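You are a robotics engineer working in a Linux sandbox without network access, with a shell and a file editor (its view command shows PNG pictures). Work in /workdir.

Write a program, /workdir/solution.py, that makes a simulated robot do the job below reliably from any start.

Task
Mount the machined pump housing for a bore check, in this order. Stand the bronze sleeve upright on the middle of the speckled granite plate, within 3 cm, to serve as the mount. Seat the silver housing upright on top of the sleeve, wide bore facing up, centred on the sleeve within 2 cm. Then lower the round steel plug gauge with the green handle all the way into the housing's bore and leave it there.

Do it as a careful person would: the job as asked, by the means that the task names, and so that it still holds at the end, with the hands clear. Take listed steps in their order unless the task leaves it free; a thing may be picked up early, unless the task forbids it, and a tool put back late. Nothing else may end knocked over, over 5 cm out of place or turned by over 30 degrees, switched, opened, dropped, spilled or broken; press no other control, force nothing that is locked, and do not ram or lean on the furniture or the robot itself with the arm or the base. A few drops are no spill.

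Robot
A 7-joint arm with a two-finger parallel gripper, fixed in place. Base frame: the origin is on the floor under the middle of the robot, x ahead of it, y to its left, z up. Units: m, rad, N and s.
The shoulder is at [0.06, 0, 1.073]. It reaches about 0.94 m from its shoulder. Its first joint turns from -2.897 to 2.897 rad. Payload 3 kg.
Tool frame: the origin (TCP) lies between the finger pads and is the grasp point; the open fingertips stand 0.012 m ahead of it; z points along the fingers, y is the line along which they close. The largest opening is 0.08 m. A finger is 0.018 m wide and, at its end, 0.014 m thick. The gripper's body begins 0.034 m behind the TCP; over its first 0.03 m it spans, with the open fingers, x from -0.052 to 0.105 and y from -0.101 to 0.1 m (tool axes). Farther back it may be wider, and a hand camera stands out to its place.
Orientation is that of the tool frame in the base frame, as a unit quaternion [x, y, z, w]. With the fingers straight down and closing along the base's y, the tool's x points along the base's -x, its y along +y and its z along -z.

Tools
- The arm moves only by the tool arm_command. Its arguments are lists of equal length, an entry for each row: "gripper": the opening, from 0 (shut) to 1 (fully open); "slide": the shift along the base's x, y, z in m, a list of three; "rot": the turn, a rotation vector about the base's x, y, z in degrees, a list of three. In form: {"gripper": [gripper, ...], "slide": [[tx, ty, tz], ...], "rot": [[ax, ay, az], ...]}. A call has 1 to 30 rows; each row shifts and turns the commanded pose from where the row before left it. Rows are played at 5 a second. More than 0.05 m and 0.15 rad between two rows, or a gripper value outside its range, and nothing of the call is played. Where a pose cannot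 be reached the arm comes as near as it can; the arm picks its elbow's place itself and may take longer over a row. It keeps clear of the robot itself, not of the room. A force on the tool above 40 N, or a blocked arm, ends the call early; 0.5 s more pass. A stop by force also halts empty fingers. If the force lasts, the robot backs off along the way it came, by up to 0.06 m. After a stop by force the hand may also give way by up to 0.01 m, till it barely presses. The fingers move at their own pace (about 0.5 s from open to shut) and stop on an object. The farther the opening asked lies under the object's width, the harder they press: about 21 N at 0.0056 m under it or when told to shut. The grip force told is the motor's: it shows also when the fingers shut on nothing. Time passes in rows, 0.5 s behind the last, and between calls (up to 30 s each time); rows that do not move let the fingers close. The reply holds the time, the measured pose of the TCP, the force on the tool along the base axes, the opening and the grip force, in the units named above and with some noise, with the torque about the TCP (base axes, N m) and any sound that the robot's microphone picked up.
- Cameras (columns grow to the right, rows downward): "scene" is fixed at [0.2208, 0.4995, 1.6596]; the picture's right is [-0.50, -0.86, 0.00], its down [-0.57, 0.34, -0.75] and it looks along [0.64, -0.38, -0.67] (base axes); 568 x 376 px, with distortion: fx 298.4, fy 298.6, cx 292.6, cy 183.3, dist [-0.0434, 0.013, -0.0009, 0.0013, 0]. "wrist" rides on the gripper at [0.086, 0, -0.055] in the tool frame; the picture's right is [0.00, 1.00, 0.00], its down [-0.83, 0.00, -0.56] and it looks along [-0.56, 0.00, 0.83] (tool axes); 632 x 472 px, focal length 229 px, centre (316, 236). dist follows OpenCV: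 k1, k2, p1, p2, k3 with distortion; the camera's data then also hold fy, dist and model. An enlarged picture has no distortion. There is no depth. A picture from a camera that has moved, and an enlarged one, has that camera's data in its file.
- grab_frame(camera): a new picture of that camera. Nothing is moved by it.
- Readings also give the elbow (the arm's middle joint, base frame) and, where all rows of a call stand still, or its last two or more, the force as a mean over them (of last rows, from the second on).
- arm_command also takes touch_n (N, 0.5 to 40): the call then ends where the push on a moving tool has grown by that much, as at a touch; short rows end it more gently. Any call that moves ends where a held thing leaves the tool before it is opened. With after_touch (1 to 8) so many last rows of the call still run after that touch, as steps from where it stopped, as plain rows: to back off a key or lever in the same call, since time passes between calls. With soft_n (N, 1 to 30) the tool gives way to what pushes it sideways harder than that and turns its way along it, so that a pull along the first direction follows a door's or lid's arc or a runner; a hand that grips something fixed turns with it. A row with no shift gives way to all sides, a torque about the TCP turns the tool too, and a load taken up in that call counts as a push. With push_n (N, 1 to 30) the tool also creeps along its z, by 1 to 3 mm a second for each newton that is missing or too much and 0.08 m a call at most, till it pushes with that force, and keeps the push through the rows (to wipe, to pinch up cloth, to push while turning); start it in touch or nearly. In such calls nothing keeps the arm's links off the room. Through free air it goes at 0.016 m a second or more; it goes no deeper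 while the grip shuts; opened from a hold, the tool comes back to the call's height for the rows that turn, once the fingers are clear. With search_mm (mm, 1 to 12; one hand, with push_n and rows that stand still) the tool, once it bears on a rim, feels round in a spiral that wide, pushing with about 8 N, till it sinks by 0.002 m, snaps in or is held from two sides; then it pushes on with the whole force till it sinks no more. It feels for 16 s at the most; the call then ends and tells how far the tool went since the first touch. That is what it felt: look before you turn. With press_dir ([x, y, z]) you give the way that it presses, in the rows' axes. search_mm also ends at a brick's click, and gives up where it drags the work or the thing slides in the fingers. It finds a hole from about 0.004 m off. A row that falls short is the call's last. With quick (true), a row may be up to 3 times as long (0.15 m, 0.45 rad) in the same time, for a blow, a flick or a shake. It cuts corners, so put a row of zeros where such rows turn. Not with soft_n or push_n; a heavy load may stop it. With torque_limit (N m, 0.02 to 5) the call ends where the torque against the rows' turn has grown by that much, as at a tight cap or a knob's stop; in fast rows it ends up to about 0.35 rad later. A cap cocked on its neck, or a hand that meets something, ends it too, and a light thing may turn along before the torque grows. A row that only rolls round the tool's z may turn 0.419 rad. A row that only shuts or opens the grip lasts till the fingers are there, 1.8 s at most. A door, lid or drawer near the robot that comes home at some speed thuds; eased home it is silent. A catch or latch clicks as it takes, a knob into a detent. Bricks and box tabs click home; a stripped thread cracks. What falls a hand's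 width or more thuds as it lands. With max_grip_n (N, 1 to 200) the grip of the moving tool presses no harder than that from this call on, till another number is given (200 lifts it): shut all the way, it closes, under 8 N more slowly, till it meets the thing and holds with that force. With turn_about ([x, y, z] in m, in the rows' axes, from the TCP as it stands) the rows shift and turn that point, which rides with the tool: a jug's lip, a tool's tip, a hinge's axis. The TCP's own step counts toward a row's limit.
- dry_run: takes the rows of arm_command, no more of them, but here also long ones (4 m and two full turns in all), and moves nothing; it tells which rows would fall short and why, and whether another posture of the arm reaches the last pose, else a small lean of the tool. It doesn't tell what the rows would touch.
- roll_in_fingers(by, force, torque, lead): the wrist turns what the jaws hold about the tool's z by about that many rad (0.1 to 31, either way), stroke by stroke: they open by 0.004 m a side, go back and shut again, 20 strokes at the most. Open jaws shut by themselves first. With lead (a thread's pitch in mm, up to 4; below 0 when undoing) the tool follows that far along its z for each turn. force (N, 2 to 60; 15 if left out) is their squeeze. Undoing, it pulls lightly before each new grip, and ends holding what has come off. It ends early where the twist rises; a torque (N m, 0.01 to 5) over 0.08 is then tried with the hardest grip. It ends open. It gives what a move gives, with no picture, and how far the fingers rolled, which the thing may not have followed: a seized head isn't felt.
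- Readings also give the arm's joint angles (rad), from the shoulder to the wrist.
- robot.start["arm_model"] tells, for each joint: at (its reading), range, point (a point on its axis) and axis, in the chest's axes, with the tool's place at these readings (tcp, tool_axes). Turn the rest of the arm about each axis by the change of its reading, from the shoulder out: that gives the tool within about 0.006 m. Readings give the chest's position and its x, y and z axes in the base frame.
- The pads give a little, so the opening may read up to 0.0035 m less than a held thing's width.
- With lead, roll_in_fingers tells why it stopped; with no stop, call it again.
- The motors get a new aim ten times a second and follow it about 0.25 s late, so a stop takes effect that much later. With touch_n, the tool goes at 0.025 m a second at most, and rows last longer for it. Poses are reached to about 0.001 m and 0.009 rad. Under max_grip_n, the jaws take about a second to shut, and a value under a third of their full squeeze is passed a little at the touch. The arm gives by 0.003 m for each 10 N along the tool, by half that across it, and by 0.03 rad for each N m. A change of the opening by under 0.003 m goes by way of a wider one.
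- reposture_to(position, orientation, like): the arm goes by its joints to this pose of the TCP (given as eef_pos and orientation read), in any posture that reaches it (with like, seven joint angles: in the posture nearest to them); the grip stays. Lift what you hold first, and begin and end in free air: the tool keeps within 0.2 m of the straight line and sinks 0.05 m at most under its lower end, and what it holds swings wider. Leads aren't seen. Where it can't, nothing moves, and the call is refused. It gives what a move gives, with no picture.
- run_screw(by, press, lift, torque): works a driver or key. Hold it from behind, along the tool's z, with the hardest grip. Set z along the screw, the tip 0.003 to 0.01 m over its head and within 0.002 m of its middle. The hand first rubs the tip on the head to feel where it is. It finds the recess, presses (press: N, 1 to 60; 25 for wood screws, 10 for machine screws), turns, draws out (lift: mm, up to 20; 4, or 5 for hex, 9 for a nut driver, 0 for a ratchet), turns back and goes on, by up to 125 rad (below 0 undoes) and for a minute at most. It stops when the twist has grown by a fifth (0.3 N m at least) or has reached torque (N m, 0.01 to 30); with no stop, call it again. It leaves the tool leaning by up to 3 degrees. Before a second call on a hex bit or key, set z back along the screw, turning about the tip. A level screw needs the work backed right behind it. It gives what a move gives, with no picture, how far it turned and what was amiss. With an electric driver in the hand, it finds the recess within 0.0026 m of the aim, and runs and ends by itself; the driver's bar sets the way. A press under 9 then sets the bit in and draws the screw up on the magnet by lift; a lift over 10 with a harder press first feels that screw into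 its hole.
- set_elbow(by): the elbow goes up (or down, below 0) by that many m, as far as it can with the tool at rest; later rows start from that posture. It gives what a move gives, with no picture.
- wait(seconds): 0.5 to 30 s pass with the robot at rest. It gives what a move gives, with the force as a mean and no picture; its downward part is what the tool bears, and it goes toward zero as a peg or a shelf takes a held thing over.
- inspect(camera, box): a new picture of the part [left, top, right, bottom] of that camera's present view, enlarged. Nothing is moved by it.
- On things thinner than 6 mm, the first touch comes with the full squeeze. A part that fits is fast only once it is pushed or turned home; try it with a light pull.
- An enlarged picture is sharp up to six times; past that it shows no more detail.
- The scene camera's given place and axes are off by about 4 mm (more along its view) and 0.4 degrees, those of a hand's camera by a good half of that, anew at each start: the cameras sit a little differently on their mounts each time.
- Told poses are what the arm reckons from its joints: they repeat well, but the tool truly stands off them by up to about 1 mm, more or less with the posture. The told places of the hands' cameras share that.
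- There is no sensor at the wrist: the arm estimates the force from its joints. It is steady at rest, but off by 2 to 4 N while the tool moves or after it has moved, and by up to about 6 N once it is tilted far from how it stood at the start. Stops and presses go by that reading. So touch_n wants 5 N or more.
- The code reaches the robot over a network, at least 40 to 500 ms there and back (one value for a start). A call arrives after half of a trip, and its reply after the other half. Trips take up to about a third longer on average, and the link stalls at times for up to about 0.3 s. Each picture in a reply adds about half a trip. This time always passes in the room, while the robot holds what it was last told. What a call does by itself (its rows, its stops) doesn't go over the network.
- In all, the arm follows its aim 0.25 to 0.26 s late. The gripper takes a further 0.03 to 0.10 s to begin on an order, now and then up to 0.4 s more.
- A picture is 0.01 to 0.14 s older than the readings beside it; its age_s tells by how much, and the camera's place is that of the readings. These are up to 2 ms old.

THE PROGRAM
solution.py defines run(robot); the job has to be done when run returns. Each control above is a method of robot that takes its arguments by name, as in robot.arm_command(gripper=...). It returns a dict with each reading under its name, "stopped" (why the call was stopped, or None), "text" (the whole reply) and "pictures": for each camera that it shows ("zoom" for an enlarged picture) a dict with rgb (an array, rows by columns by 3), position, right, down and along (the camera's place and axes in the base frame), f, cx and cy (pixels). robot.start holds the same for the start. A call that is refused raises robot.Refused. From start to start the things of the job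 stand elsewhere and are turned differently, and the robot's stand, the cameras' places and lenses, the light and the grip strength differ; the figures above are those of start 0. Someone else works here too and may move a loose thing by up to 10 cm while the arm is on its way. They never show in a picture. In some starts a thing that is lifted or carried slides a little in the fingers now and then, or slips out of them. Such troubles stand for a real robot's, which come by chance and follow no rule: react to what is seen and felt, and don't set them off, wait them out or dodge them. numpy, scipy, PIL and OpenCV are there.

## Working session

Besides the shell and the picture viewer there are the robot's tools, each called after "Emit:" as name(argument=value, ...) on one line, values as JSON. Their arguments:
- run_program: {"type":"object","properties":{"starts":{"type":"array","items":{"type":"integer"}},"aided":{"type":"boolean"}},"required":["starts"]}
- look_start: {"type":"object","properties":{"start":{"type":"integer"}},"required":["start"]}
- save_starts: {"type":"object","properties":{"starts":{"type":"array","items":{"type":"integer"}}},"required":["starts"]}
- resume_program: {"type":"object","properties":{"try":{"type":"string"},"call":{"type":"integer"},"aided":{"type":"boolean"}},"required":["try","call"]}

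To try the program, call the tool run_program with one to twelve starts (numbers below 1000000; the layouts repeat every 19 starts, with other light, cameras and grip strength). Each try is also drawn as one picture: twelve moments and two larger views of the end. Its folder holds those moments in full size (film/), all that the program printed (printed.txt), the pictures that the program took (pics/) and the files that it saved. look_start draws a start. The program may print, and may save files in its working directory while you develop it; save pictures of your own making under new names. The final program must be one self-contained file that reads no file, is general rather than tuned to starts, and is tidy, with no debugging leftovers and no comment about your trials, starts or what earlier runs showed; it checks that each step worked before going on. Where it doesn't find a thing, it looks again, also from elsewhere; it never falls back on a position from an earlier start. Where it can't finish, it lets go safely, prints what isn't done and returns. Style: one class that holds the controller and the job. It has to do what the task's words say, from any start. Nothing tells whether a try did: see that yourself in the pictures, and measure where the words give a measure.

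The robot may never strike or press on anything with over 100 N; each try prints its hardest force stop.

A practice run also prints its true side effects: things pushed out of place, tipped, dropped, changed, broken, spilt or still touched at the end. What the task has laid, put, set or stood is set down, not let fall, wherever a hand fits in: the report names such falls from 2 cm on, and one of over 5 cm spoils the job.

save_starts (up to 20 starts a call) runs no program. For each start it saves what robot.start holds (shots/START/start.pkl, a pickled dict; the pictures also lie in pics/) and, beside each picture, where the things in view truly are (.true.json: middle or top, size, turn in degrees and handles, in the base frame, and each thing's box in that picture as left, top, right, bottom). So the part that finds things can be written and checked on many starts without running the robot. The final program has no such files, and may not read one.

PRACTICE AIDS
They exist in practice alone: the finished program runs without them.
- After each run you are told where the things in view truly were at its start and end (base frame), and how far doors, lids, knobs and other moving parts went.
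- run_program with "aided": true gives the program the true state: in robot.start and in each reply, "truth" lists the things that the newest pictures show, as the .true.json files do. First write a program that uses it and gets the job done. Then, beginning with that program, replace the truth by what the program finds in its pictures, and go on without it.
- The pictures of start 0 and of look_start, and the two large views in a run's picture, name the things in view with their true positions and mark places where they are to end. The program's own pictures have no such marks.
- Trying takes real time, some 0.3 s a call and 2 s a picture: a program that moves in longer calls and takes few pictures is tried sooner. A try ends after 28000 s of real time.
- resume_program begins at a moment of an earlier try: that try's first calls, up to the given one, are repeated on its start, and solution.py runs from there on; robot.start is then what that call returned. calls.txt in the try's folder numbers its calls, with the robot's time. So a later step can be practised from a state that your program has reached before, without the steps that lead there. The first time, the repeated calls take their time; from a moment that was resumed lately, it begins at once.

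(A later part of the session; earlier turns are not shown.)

```bash
mkdir -p /workdir/dev && cd /workdir && cat > solution.py <<'EOF'
import numpy as np, pickle, time
from scipy.spatial.transform import Rotation as Rot

def frame(az, tilt, flip=False):
    R = Rot.from_euler('z', az) * Rot.from_euler('y', -tilt) * Rot.from_quat([0,1,0,0])
    if flip: R = R * Rot.from_euler('z', np.pi)
    return R

class C:
    def __init__(s, robot):
        s.r = robot; s.last = robot.start; s.g = 1.0; s.n=0
    def pose(s):
        return np.array(s.last['eef_pos']), Rot.from_quat(s.last['orientation'])
    def move(s, p, R, step=0.04, **kw):
        p0, R0 = s.pose()
        d = np.array(p) - p0; w = (R * R0.inv()).as_rotvec()
        n = int(max(1, np.ceil(np.linalg.norm(d)/step), np.ceil(np.linalg.norm(w)/0.13)))
        k = n
        while k > 0:
            m = min(k, 30); k -= m
            s.last = s.r.arm_command(gripper=[s.g]*m, slide=[list(d/n)]*m, rot=[list(np.degrees(w/n))]*m, **kw)
        p1, R1 = s.pose()
        print('move', np.round(p,4), 'err', np.round(p1-p,4), np.round((R1*R.inv()).as_rotvec(),4), s.last['stopped'], list(s.last['pictures']))
    def zoom(s, P, half):
        c = s.r.grab_frame(camera='wrist')['pictures']['wrist']
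        d = np.array(P) - c['position']; z = d @ c['along']
        u = c['cx'] + c['f'] * (d @ c['right'])/z; v = c['cy'] + c['f'] * (d @ c['down'])/z
        h = c['f']*half/z
        box = [int(max(0,u-h)), int(max(0,v-h)), int(min(632,u+h)), int(min(472,v+h))]
        r = s.r.inspect(camera='wrist', box=box)
        z = r['pictures']['zoom']
        print(box, {k:(v.shape if k=='rgb' else v) for k,v in z.items()})
        return r

def run(robot):
    c = C(robot)
    print(dir(robot))
    T = {t['name']: t for t in robot.start['truth']}
    for name, top in (('bronze sleeve', .954), ('plug gauge', 1.0), ('machined pump housing', .988)):
        P = np.array(T[name]['centre']); az = np.arctan2(P[1], P[0]-.06)
        e = np.array([np.cos(az), np.sin(az), 0])
        for back, up, tilt in ((0.12, 0.12, 0.3), (0.05, 0.13, 0.0), (-0.06, 0.15, 0.0)):
            p = P - back*e; p[2] = top + up
            c.move(p, frame(az, tilt))
            if name=='bronze sleeve': print(c.last['text'])
            c.zoom(P, 0.09)
    print(robot.dry_run(gripper=[1], slide=[[0.2,0,0]], rot=[[0,0,0]]))
EOF
```

```text
(no output)
```

Emit:
run_program(starts=[12], aided=true)

```text
start 12: the program ran to its end; ended at 24 s after 28 calls; force stops 0; side effects: none; picture: runs/002_start12/film.png
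truly, at the start (base frame, m): bronze sleeve middle [0.433, 0.274, 0.927], turned 1.0 degrees; granite surface plate middle [0.658, 0.176, 0.925], turned -137.0 degrees; machined pump housing middle [0.507, 0.407, 0.944], turned -137.0 degrees; plug gauge middle [0.415, 0.575, 0.962], turned 50.0 degrees; No 2 housing's bore top [0.509, 0.406, 0.934], turned -113.0 degrees
truly, at the end (base frame, m): bronze sleeve middle [0.433, 0.274, 0.927], turned 1.0 degrees; granite surface plate middle [0.658, 0.176, 0.925], turned -137.0 degrees; machined pump housing middle [0.507, 0.407, 0.944], turned -137.0 degrees; plug gauge middle [0.415, 0.575, 0.962], turned 50.0 degrees; No 2 housing's bore top [0.509, 0.406, 0.934], turned -113.0 degrees
truly, parts that move: parts scale tare button slides from 0 (shut) to 2 (open) mm: -0 at the start, -0 to -0 on the way, -0 at the end
 'rgb': (472, 632, 3)}
move [0.4465 0.6261 1.15  ] err [-0.0007  0.      0.0009] [0.0008 0.0027 0.    ] None []
[220, 19, 410, 210] {'position': array([0.4004, 0.5523, 1.2053]), 'right': array([-0.8508,  0.5254, -0.0012]), 'down': array([0.4342, 0.7045, 0.5613]), 'along': array([ 0.2958,  0.4771, -0.8276]), 'f': 566.2, 'cx': 318.5, 'cy': 536.3, 'age_s': 0.045, 'rgb': (472, 632, 3)}
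move [0.4183 0.3262 1.108 ] err [-0.0005 -0.0006 -0.001 ] [ 0.003  -0.0066 -0.002 ] None []
[245, 154, 388, 297] {'position': array([0.3452, 0.2592, 1.1337]), 'right': array([-0.6725,  0.7402, -0.0043]), 'down': array([0.4574, 0.4201, 0.7838]), 'along': array([ 0.582 ,  0.5251, -0.621 ]), 'f': 756.3, 'cx': 314.3, 'cy': 270.7, 'age_s': 0.033, 'rgb': (472, 632, 3)}
move [0.47   0.3733 1.118 ] err [0.0008 0.0004 0.0003] [-0.004   0.0049 -0.0021] None []
[239, 145, 394, 300] {'position': array([0.4073, 0.3154, 1.1733]), 'right': array([-6.723e-01,  7.403e-01, -1.000e-04]), 'down': array([0.6148, 0.5584, 0.5569]), 'along': array([ 0.4123,  0.3743, -0.8306]), 'f': 697.7, 'cx': 314.5, 'cy': 277.1, 'age_s': 0.038, 'rgb': (472, 632, 3)}
move [0.5514 0.4474 1.138 ] err [-0.0005  0.0003  0.0002] [-0.0026  0.0011 -0.0021] None []
[223, 19, 410, 206] {'position': array([0.4877, 0.3889, 1.1927]), 'right': array([-0.6726,  0.7399, -0.0012]), 'down': array([0.6106, 0.556 , 0.564 ]), 'along': array([ 0.418 ,  0.3786, -0.8258]), 'f': 578.3, 'cx': 314.7, 'cy': 547.7, 'age_s': 0.02, 'rgb': (472, 632, 3)}
{'stopped': None, 'text': 'would fall short: row 1 (row 1: the arm is stretched; short by 0.085 m and 0.0 rad; no clear posture reaches the last pose from here)', 'would fall short': 'row 1 (row 1: the arm is stretched; short by 0.085 m and 0.0 rad; no clear posture reaches the last pose from here)', 'truth': [{'name': 'bronze sleeve', 'centre': [0.433, 0.274, 0.927], 'size': [0.074, 0.074, 0.054], 'yaw': 1.0, 'tilt': 0, 'foot_top_z': [0.9, 0.954]}, {'name': 'granite surface plate', 'centre': [0.658, 0.176, 0.925], 'size': [0.2, 0.3, 0.05], 'yaw': -137.0, 'tilt': 0, 'foot_top_z': [0.9, 0.95]}, {'name': 'machined pump housing', 'centre': [0.507, 0.407, 0.944], 'size': [0.127, 0.127, 0.088],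 'yaw': -137.0, 'tilt': 0, 'foot_top_z': [0.9, 0.988]}, {'name': 'plug gauge', 'centre': [0.415, 0.575, 0.962], 'size': [0.074, 0.074, 0.125], 'yaw': 50.0, 'tilt': 0, 'foot_top_z': [0.9, 1.025]}, {'name': "No 2 housing's bore", 'top': [0.509, 0.406, 0.934], 'size': [0.074, 0.074], 'yaw': -113.0}], 'pictures': {}}
```

```bash
cd /workdir/runs/002_start12; ls . pics film; cat calls.txt | head -8; head -c 3500 printed.txt; python3 -c "
from PIL import Image
import glob
fs=sorted(glob.glob('pics/*zoom*.png'))
im=Image.new('RGB',(632*3,472*3))
for i,f in enumerate(fs): im.paste(Image.open(f),((i%3)*632,(i//3)*472))
im.save('/tmp/a.png')"
```

```text
.:
calls.txt
film
film.png
pics
printed.txt
solution.py

film:
00_0s.png
01_0s.png
02_5s.png
03_5s.png
04_10s.png
05_10s.png
06_18s.png
07_18s.png
08_23s.png
09_23s.png
10_24s.png
11_24s.png

pics:
000_scene.json
000_scene.png
000_wrist.json
000_wrist.png
002_wrist.json
002_wrist.png
003_zoom.json
003_zoom.png
005_wrist.json
005_wrist.png
006_zoom.json
006_zoom.png
009_wrist.json
009_wrist.png
010_zoom.json
010_zoom.png
012_wrist.json
012_wrist.png
013_zoom.json
013_zoom.png
016_wrist.json
016_wrist.png
017_zoom.json
017_zoom.png
019_wrist.json
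019_wrist.png
020_zoom.json
020_zoom.png
023_wrist.json
023_wrist.png
024_zoom.json
024_zoom.png
026_wrist.json
026_wrist.png
027_zoom.json
027_zoom.png
029_wrist.json
029_wrist.png
030_zoom.json
030_zoom.png
1 2.3 s arm_command
2 2.5 s grab_frame
3 3.0 s inspect
4 4.5 s arm_command
5 4.8 s grab_frame
6 5.2 s inspect
7 6.8 s arm_command
8 7.1 s grab_frame
['Refused', '__class__', '__delattr__', '__dict__', '__dir__', '__doc__', '__eq__', '__firstlineno__', '__format__', '__ge__', '__getattr__', '__getattribute__', '__getstate__', '__gt__', '__hash__', '__init__', '__init_subclass__', '__le__', '__lt__', '__module__', '__ne__', '__new__', '__reduce__', '__reduce_ex__', '__repr__', '__setattr__', '__sizeof__', '__static_attributes__', '__str__', '__subclasshook__', '__weakref__', '_answer', '_n', 'start']
move [0.3363 0.203  1.074 ] err [-0.0009  0.0003 -0.0006] [-0.0042  0.0029 -0.0005] None []
clock: 2.3
eef_pos: [0.3354, 0.2033, 1.0734]
orientation: [-0.308, 0.94, 0.045, 0.14]
ft_force: [-0.7, -2.1, 0.3]
moment: [0.19, -0.01, 0.11]
opening: 0.08
finger_force: 0.0
joint angles: [0.4, -0.867, 0.244, 2.876, 0.269, 0.836, -0.197]
elbow: [-0.1221, -0.055, 1.3381]
joints allow a turn about the tool's z of: [1.92, -4.538]
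chest position: [0.0001, -0.0, 1.073]
chest axes: [[1.0, 0.0, 0.0], [0.0, 1.0, 0.0], [0.0, 0.0, 1.0]]
[241, 164, 389, 311] {'position': array([0.2561, 0.144 , 1.1004]), 'right': array([-0.5927,  0.8055,  0.0022]), 'down': array([0.5048, 0.3693, 0.7802]), 'along': array([ 0.6277,  0.4635, -0.6255]), 'f': 735.7, 'cx': 319.2, 'cy': 231.2, 'age_s': 0.023, 'rgb': (472, 632, 3)}
move [0.3927 0.2444 1.084 ] err [ 0.0006 -0.0007  0.0005] [ 0.0019 -0.0057 -0.0008] None []
clock: 4.5
eef_pos: [0.3933, 0.2437, 1.0845]
orientation: [-0.311, 0.95, 0.0, 0.003]
ft_force: [0.5, -1.7, -0.1]
moment: [0.17, 0.11, -0.01]
opening: 0.08
finger_force: 0.0
joint angles: [0.302, -0.445, 0.304, 2.473, 0.145, 1.094, -0.12]
elbow: [-0.009, 0.004, 1.392]
joints allow a turn about the tool's z of: [2.618, -4.538]
chest position: [0.0001, -0.0, 1.073]
chest axes: [[1.0, 0.0, 0.0], [0.0, 1.0, 0.0], [0.0, 0.0, 1.0]]
[235, 147, 399, 311] {'position': array([0.3232, 0.1917, 1.1381]), 'right': array([-0.5905,  0.807 ,  0.0012]), 'down': array([0.6649, 0.4856, 0.5676]), 'along': array([ 0.4575,  0.3359, -0.8233]), 'f': 659.4, 'cx': 313.1, 'cy': 256.1, 'age_s': 0.048, 'rgb': (472, 632, 3)}
move [0.4814 0.3095 1.104 ] err [ 0.0006  0.0004 -0.0008] [ 0.0006 -0.0019 -0.0033] None []
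clock: 6.8
eef_pos: [0.482, 0.3099, 1.1032]
orientation: [-0.31, 0.951, 0.0, 0.001]
ft_force: [-1.2, -2.2, -0.1]
moment: [0.18, -0.14, -0.03]
opening: 0.08
finger_force: 0.2
joint angles: [0.269, -0.103, 0.353, 2.096, 0.04, 1.14, -0.028]
elbow: [0.0948, 0.0389, 1.3951]
joints allow a turn about the tool's z of: [2.094, -3.491]
chest position: [0.0001, -0.0, 1.073]
chest axes: [[1.0, 0.0, 0.0], [0.0, 1.0, 0.0], [0.0, 0.0, 1.0]]
[215, 14, 416, 215] {'position': array([0.4114, 0.2579, 1.1575]), 'right': array([-0.5904,  0.8071,  0.0012]), 'down': array([0.6647, 0.4855, 0.5678]), 'along': array([ 0.4577,  0.3361, -0.8232]), 'f': 538.0, 'cx': 317.2, 'cy': 521.3, 'age_s': 0.02, 'rgb': (472, 632, 3)}
move [0.352  0.4729 1.12  ] err [-0.001   0.0003  0.0003] [-0.0063  0.0065  0.0049] None []
[242, 158, 386, 302] {'position': array([0.2991, 0.3885, 1.1469]), 'right': array([-8.542e-01,  5.198e-01,  5.000e-04]), 'down': array([0.3242, 0.532 , 0.7823]), 'along': array([ 0.4063,  0.6684, -0.6229]), 'f': 751.0, 'cx': 322.6, 'cy': 255.7, 'age_s': 0.037, 'rgb': (472, 632, 3)}
move [0.3887 0.5325 1.13  ] err [ 0.0007 -0.0004 -0.0003] [ 0.0064 -0.0033  0.0018] None []
[237, 145, 395, 303] {'position': array([0.3437, 0.4579, 1.1835]), 'right': array([-8.514e-01,  5.245e-01,  8.000e-04]), 'down': array([0.4317, 0.6999, 0.5691]), 'along': array([ 0.2978,  0
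```

View /tmp/a.png

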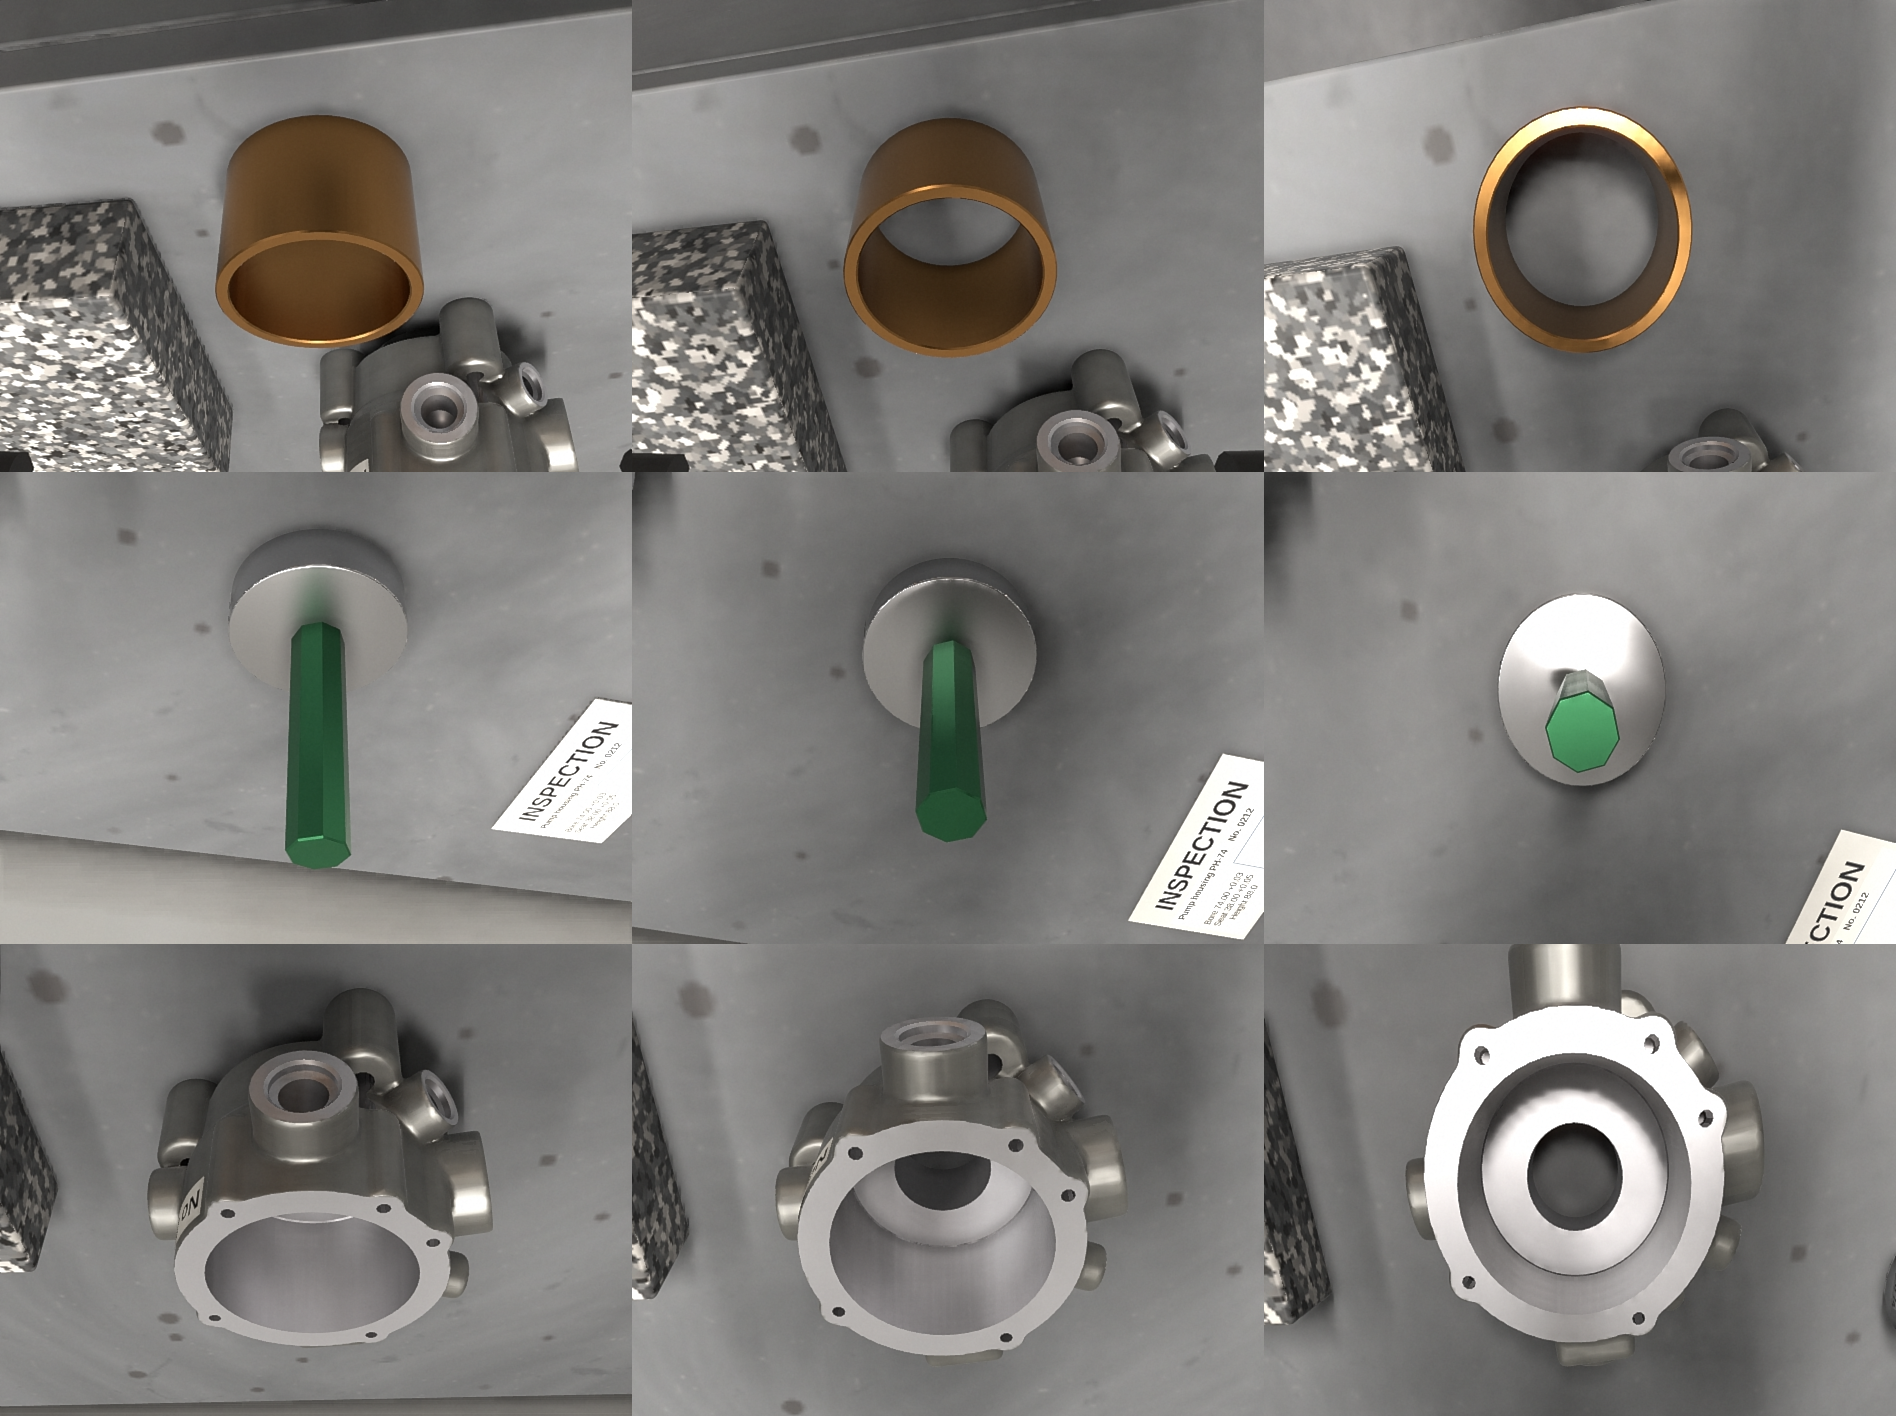

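```bash
cd /workdir && cat > dev/util.py <<'EOF'
import numpy as np, json, cv2, glob
from PIL import Image
def load(path):
    c=json.load(open(path.replace('.png','.json')))
    c={k:(np.array(v) if isinstance(v,list) else v) for k,v in c.items()}
    c['rgb']=np.array(Image.open(path).convert('RGB'))
    return c
def project(c,P):
    d=np.asarray(P,float)-c['position']
    z=d@c['along']; x=d@c['right']/z; y=d@c['down']/z
    if c.get('dist') is not None:
        k1,k2,p1,p2,k3=c['dist']; r2=x*x+y*y; s=1+k1*r2+k2*r2*r2+k3*r2**3
        x,y=x*s+2*p1*x*y+p2*(r2+2*x*x), y*s+p1*(r2+2*y*y)+2*p2*x*y
    return np.stack([c['cx']+c['f']*x,c['cy']+c.get('fy',c['f'])*y],-1)
def rect(c,ctr,z,half,res):
    a=np.arange(-half,half,res)
    X,Y=np.meshgrid(ctr[0]+a,ctr[1]-a)
    uv=project(c,np.stack([X,Y,np.full_like(X,z)],-1)).astype(np.float32)
    return cv2.remap(c['rgb'],uv[...,0],uv[...,1],cv2.INTER_LINEAR)
def sheet(ims,cols,path):
    h=max(i.shape[0] for i in ims); w=max(i.shape[1] for i in ims)
    rows=(len(ims)+cols-1)//cols
    S=np.zeros((rows*h,cols*w,3),np.uint8)
    for k,i in enumerate(ims):
        if i.ndim==2: i=np.dstack([i]*3)
        S[(k//cols)*h:(k//cols)*h+i.shape[0],(k%cols)*w:(k%cols)*w+i.shape[1]]=i
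    Image.fromarray(S).save(path)
EOF
cat > /tmp/m.py <<'EOF'
import sys; sys.path.insert(0,'/workdir/dev')
from util import *
fs=sorted(glob.glob('/workdir/runs/002_start12/pics/*zoom.png'))
ims=[]
spec=[((.433,.274),.954,(37,32))]*3+[((.415,.575),.92,(37,10))]*3+[((.509,.406),.988,(37,47))]*3
for f,(ctr,z,rs) in zip(fs,spec):
    im=rect(load(f),ctr,z,0.075,0.00025)
    for r in rs: cv2.circle(im,(300,300),r*4,(255,0,0),1)
    ims.append(im)
sheet(ims,3,'/tmp/a.png')
EOF
python3 /tmp/m.py
```

```text
(no output)
```

View /tmp/a.png

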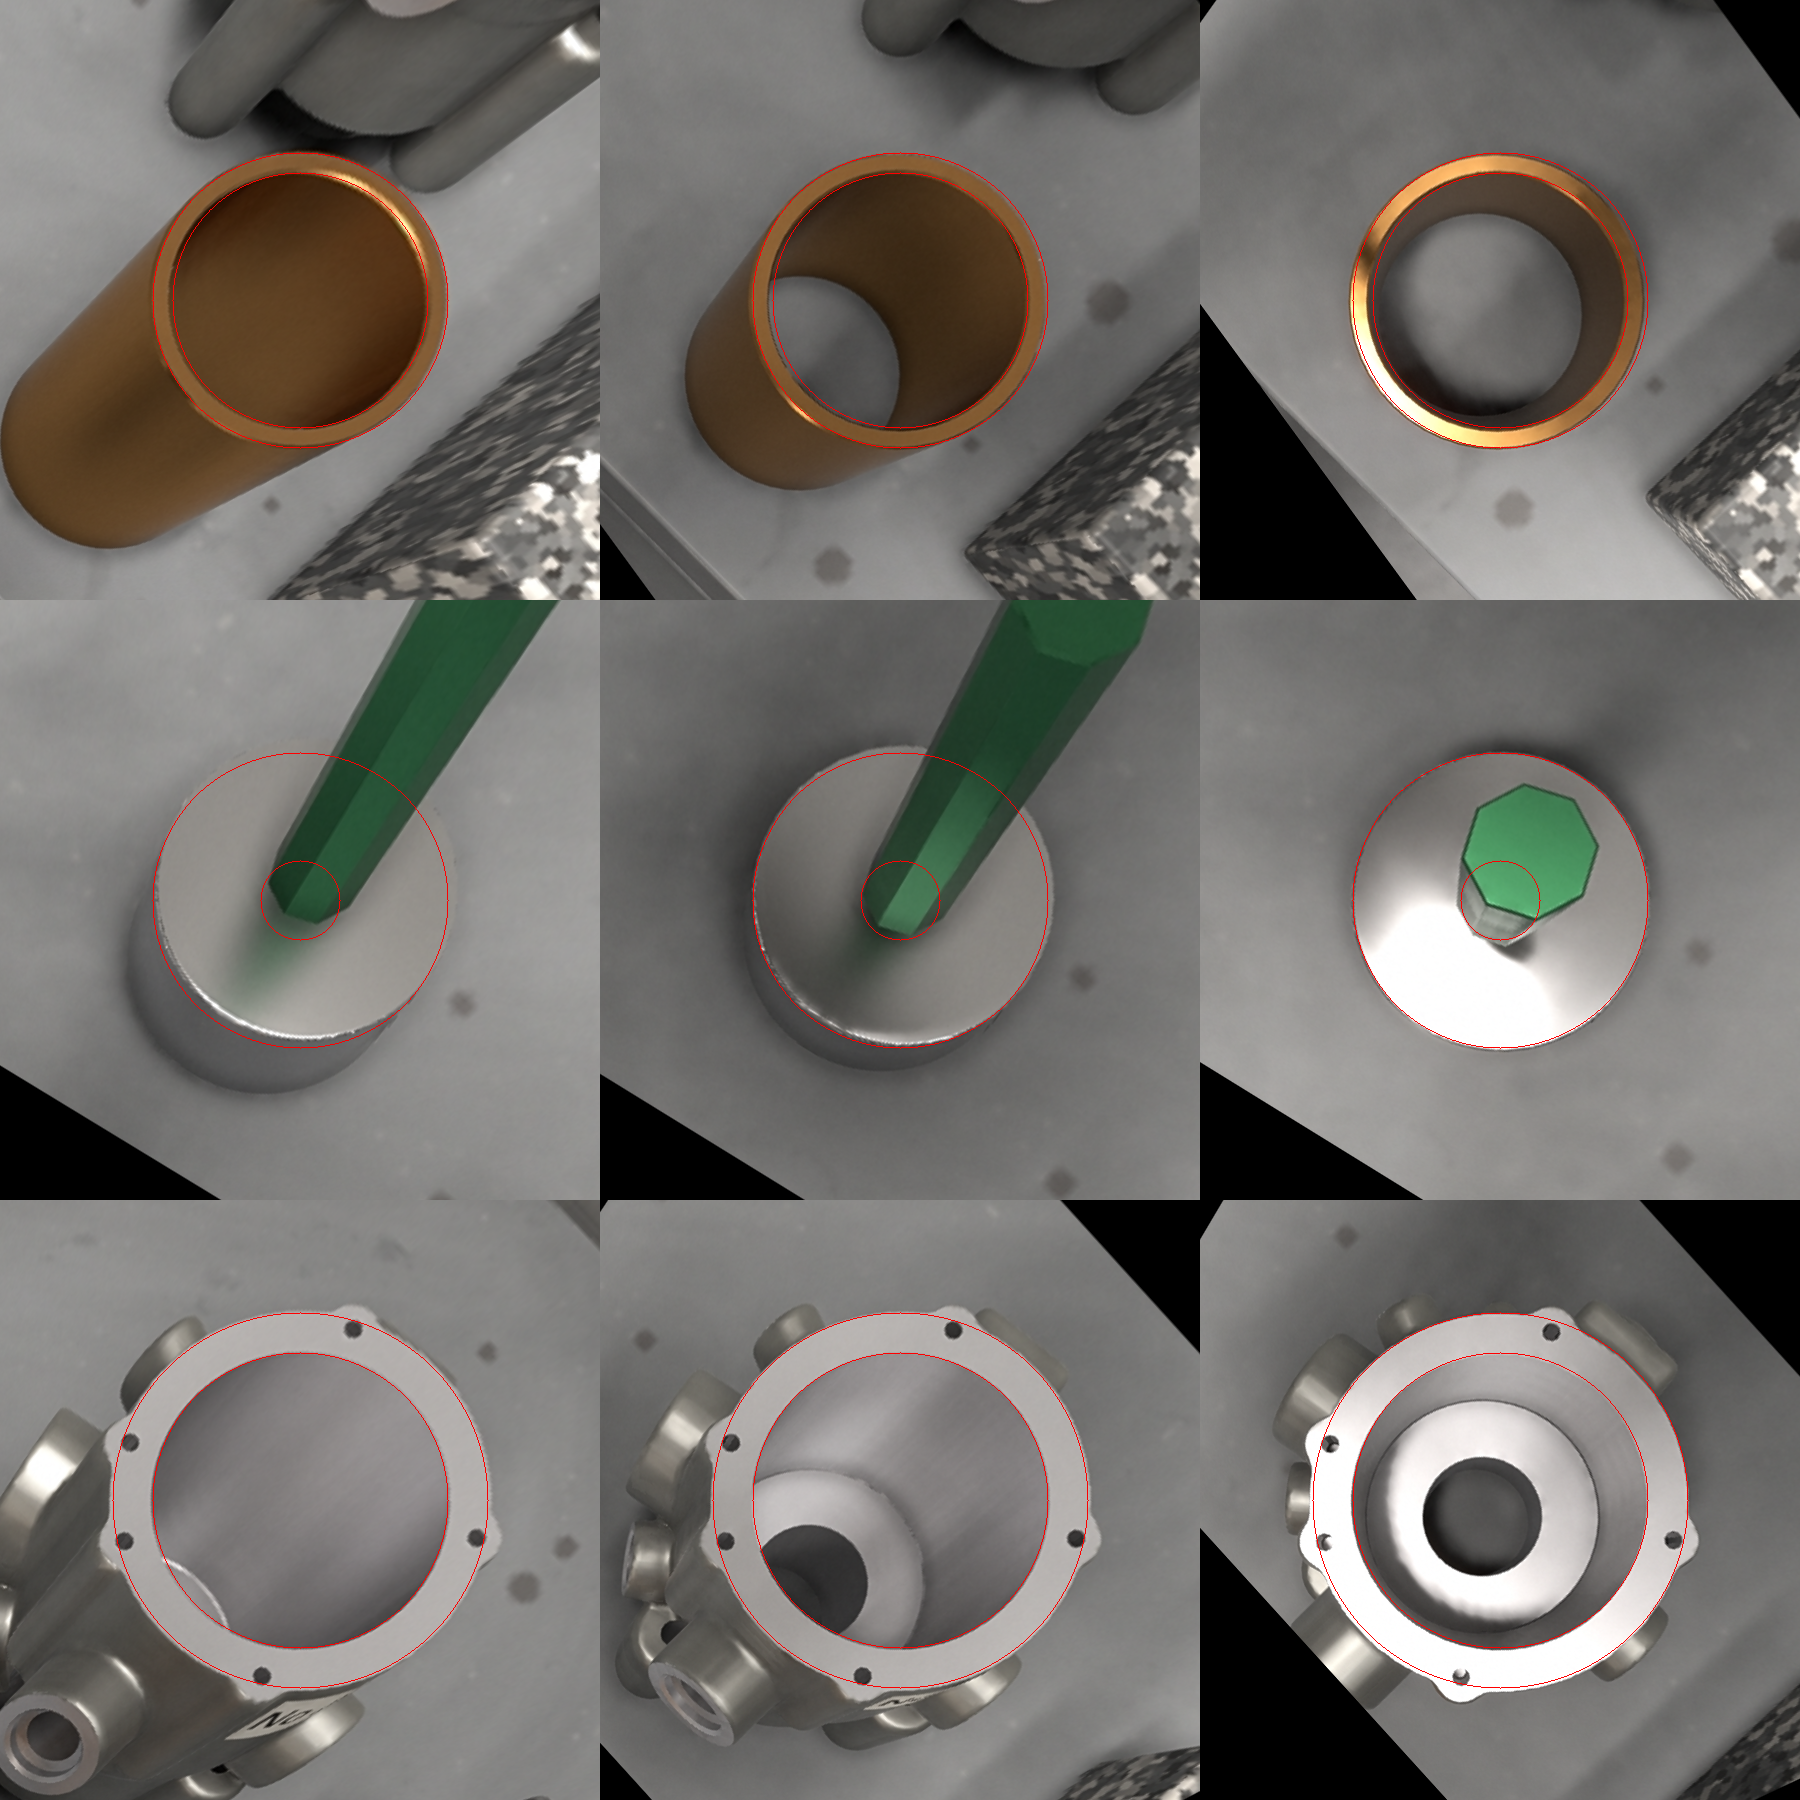

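```bash
cd /workdir && cat > dev/base.py <<'EOF'
import numpy as np, pickle, time
from scipy.spatial.transform import Rotation as Rot
np.set_printoptions(suppress=True, precision=4, linewidth=200)
Z=np.array([0,0,1.])
def frame(az, tilt, flip=False):
    R = Rot.from_euler('z', az) * Rot.from_euler('y', -tilt) * Rot.from_quat([0,1,0,0])
    if flip: R = R * Rot.from_euler('z', np.pi)
    return R
def azi(P): return np.arctan2(P[1], P[0]-.06)
def ex(a): return np.array([np.cos(a), np.sin(a), 0])
def ey(a): return np.array([-np.sin(a), np.cos(a), 0])
def at(P,z): return np.array([P[0],P[1],z])
class C:
    def __init__(s, robot):
        s.r = robot; s.last = robot.start; s.g = 1.0; s.n=0
        s.p,s.R=s.pose(); s.T={}
        s.upd(robot.start)
    def upd(s,r):
        for t in r.get('truth',[]): s.T[t['name']]=t
    def pose(s):
        return np.array(s.last['eef_pos']), Rot.from_quat(s.last['orientation'])
    def rep(s,tag):
        p1,R1=s.pose(); l=s.last
        print(tag,'t',l['clock'],'p',p1,'err',np.round((p1-s.p)*1000,1),np.round((R1*s.R.inv()).as_rotvec()*1000,1),'F',l['ft_force'],'M',l['moment'],'op',l['opening'],l['finger_force'],l['stopped'] or '', {k:v for k,v in l.items() if k not in ('stopped','text','clock','eef_pos','orientation','ft_force','moment','opening','finger_force','joint angles','elbow','chest position','chest axes','pictures','truth',"joints allow a turn about the tool's z of")} or '')
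    def move(s, p, R=None, step=0.04, tag='move', hold=0, **kw):
        R = s.R if R is None else R
        d = np.array(p) - s.p; w = (R * s.R.inv()).as_rotvec()
        n = int(max(1, np.ceil(np.linalg.norm(d)/step), np.ceil(np.linalg.norm(w)/0.13)))
        rows=[(d/n,np.degrees(w/n))]*n+[(d*0,w*0)]*hold
        s.p=np.array(p); s.R=R
        while rows:
            b,rows=rows[:30],rows[30:]
            s.last = s.r.arm_command(gripper=[s.g]*len(b), slide=[list(x[0]) for x in b], rot=[list(x[1]) for x in b], **kw)
            if s.last['stopped']: break
        s.rep(tag)
        if s.last['stopped']: s.p,s.R=s.pose()
    def grip(s,w,n=3,**kw):
        s.g=min(1,w/0.08)
        s.last=s.r.arm_command(gripper=[s.g]*n, slide=[[0,0,0]]*n, rot=[[0,0,0]]*n, **kw); s.rep('grip')
    def look(s,names=()):
        r=s.r.grab_frame(camera='wrist'); s.upd(r)
        for n in names:
            for k,t in s.T.items():
                if n in k: print('    truth',k,t.get('centre',t.get('top')),'yaw',t.get('yaw'),'tilt',t.get('tilt'),t.get('foot_top_z'))
        return r['pictures']['wrist']
    def zoom(s, P, half, names=(), cam='wrist'):
        c = s.look(names) if cam=='wrist' else s.r.start['pictures']['scene']
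        d = np.array(P) - c['position']; z = d @ c['along']
        u = c['cx'] + c['f'] * (d @ c['right'])/z; v = c['cy'] + c['f'] * (d @ c['down'])/z
        h = c['f']*half/z; H,W=c['rgb'].shape[:2]
        box = [int(max(0,u-h)), int(max(0,v-h)), int(min(W,u+h)), int(min(H,v+h))]
        r = s.r.inspect(camera=cam, box=box)
        return r['pictures']['zoom']
EOF
cat > dev/e1.py <<'EOF'
def run(robot):
    c = C(robot); T=c.T
    pl=np.array(T['granite surface plate']['centre']); ap=azi(pl)
    # sleeve
    P=np.array(T['bronze sleeve']['centre']); a=azi(P); th=0.2
    c.move(at(P,1.08),frame(a,th)); c.zoom(at(P,.954),.07,['sleeve']); P=np.array(T['bronze sleeve']['centre'])
    for i in range(3): c.move(c.p,tag='still')
    for d in (.0003,.0003,.0003,-.0003,-.0003,-.0003,-.0003): c.move(c.p+ex(a)*d,tag='small')
    c.move(at(P,.975),hold=2); c.move(at(P,.938),touch_n=8); c.grip(0)
    c.zoom(at(P,.954),.07,['sleeve'])
    c.move(at(P,1.05),step=.02,hold=3); c.zoom(c.p,.07,['sleeve'])
    c.move(at(pl,1.03),frame(ap,th),step=.03,hold=3); c.zoom(c.p,.07,['sleeve'])
    c.move(at(pl,.995),hold=3); c.move(at(pl,.98),step=.002,touch_n=5); c.look(['sleeve']); c.grip(.08); c.move(at(pl,1.12)); c.look(['sleeve'])
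    # housing
    P=np.array(T["No 2 housing's bore"]['top']); a=azi(P); th=0.25
    c.g=.5
    c.move(at(P,1.12),frame(a,th)); c.zoom(at(P,.988),.08,['hous']); P=np.array(T["No 2 housing's bore"]['top'])
    G=P+ey(a)*.042
    c.move(at(G,1.01),hold=2); c.move(at(G,.972),touch_n=8); c.grip(0); c.zoom(at(P,.988),.08,['hous'])
    c.move(at(G,1.0),step=.005,hold=3); c.zoom(at(P,1.01),.08,['hous']); c.zoom(at(P,.97),.12,cam='scene')
    c.move(at(G,1.11),step=.02,hold=3); c.zoom(at(P,1.12),.08,['hous'])
    S=np.array(T['bronze sleeve']['centre']); G=S+ey(ap)*.042
    c.move(at(G,1.11),frame(ap,th),step=.02,hold=3); c.zoom(at(S,1.12),.08,['hous'])
    c.move(at(G,1.09),hold=3); c.move(at(G,1.065),step=.002,touch_n=6); c.look(['hous','sleeve']); c.zoom(at(S,1.03),.12,cam='scene')
    c.grip(.04); c.look(['hous','sleeve']); c.move(at(G,1.2)); c.look(['hous','sleeve'])
    # gauge
    P=np.array(T['plug gauge']['centre']); a=azi(P); th=0.35
    c.g=.7
    c.move(at(P,1.15),frame(a,th)); c.zoom(at(P,.97),.08,['gauge']); P=np.array(T['plug gauge']['centre'])
    c.move(at(P,1.05),hold=2); c.move(at(P,1.005),touch_n=8); c.grip(0); c.zoom(at(P,.95),.08,['gauge'])
    c.move(at(P,1.05),step=.01,hold=3); c.zoom(c.p-Z*.07,.07,['gauge'])
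    c.move(at(P,1.22),step=.03,hold=3)
    B=np.array(T["No 2 housing's bore"]['top'])
    c.move(at(B,1.22),frame(ap,th),step=.03,hold=3); c.zoom(at(B,1.1),.07,['gauge','hous'])
    c.move(at(B,1.202),hold=3); c.zoom(at(B,1.1),.07,['gauge','hous'])
    c.move(at(B,1.14),step=.002,touch_n=6); c.zoom(at(B,1.1),.07,['gauge','hous'])
    c.zoom(at(B,1.08),.12,cam='scene')
EOF
cat dev/base.py dev/e1.py > solution.py
```

```text
(no output)
```

Emit:
run_program(starts=[12], aided=true)

```text
start 12: the program crashed; ended at 86 s after 71 calls; force stops 0; side effects: none; picture: runs/003_start12/film.png
truly, at the start (base frame, m): bronze sleeve middle [0.433, 0.274, 0.927], turned 1.0 degrees; granite surface plate middle [0.658, 0.176, 0.925], turned -137.0 degrees; machined pump housing middle [0.507, 0.407, 0.944], turned -137.0 degrees; plug gauge middle [0.415, 0.575, 0.962], turned 50.0 degrees; No 2 housing's bore top [0.509, 0.406, 0.934], turned -113.0 degrees
truly, at the end (base frame, m): plug gauge middle [0.495, 0.759, 0.925], turned -51.0 degrees; inspection card middle [0.349, 0.774, 0.901], turned -135.0 degrees; blotted card middle [0.177, 0.601, 0.9], its own corners [[0.105, 0.619, 0.9], [0.195, 0.529, 0.9], [0.249, 0.583, 0.9], [0.159, 0.673, 0.9]], 100% lying open
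158 0.5747 1.15  ] err [ 0.8 -0.3  0. ] [8.4 8.9 5.3] F [1.3, -0.6, -0.6] M [0.05, 0.18, 0.02] op 0.0562 0.0  
    truth plug gauge [0.415, 0.575, 0.962] yaw 50.0 tilt 0 [0.9, 1.025]
move t 72.5 p [0.4165 0.5748 1.0504] err [ 1.5 -0.2  0.4] [10.2  9.9  5.7] F [-0.1, -0.8, 0.8] M [0.16, 0.03, -0.04] op 0.0562 0.0  {'mean force': [-0.04, -0.91, 0.4]}
move t 75.1 p [0.4164 0.5745 1.0049] err [ 1.4 -0.5 -0.1] [10.2  9.9  5.7] F [0.2, -0.1, 0.6] M [0.04, 0.1, 0.04] op 0.0562 0.1  
grip t 76.9 p [0.4159 0.5748 1.0052] err [ 0.9 -0.2  0.2] [7.7 6.3 4.9] F [-0.2, 1.7, 0.3] M [-0.07, 0.05, 0.09] op 0.0218 25.9  {'mean force': [0.2, 1.19, 0.35]}
    truth plug gauge [0.416, 0.575, 0.963] yaw 50.0 tilt 0 [0.9, 1.026]
move t 80.2 p [0.416  0.5749 1.0498] err [ 1.  -0.1 -0.2] [11.4  8.4  3.8] F [0.1, -1.5, -10.4] M [0.22, 0.09, 0.01] op 0.0218 26.1  {'mean force': [0.1, -1.39, -10.41]}
    truth plug gauge [0.415, 0.575, 1.007] yaw 50.0 tilt 1 [0.944, 1.07]
move t 83.7 p [0.4159 0.5747 1.2201] err [ 0.9 -0.3  0.1] [11.4  8.4  3.8] F [0.8, -0.9, -1.2] M [0.06, 0.13, 0.09] op 0.0 20.2  {'mean force': [0.56, -0.94, -0.96], 'heard': 'thud'}
move t 84.7 p [0.4173 0.5731 1.2203] err [-239.7  397.1    0.3] [ 12.3   1.5 734.7] F [1.3, -0.6, 1.0] M [0.05, 0.15, -0.03] op 0.0 20.0 stopped in row 1: the held thing left the tool; the commanded pose is now the measured one {'stopped in row 1': 'the held thing left the tool; the commanded pose is now the measured one'}
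    truth plug gauge [0.497, 0.758, 0.925] yaw -51.0 tilt 106 [0.866, 0.984]
    truth machined pump housing [0.655, 0.178, 1.048] yaw -158.0 tilt 0 [1.004, 1.092]
    truth No 2 housing's bore [0.657, 0.176, 1.038] yaw -134.0 tilt None None
Traceback (most recent call last):
  File "solution.py", line 87, in run
    c.move(at(B,1.22),frame(ap,th),step=.03,hold=3); c.zoom(at(B,1.1),.07,['gauge','hous'])
                                                     ~~~~~~^^^^^^^^^^^^^^^^^^^^^^^^^^^^^^^^
  File "solution.py", line 52, in zoom
    r = s.r.inspect(camera=cam, box=box)
Refused: 7870 is not a number from 0 to 632
```

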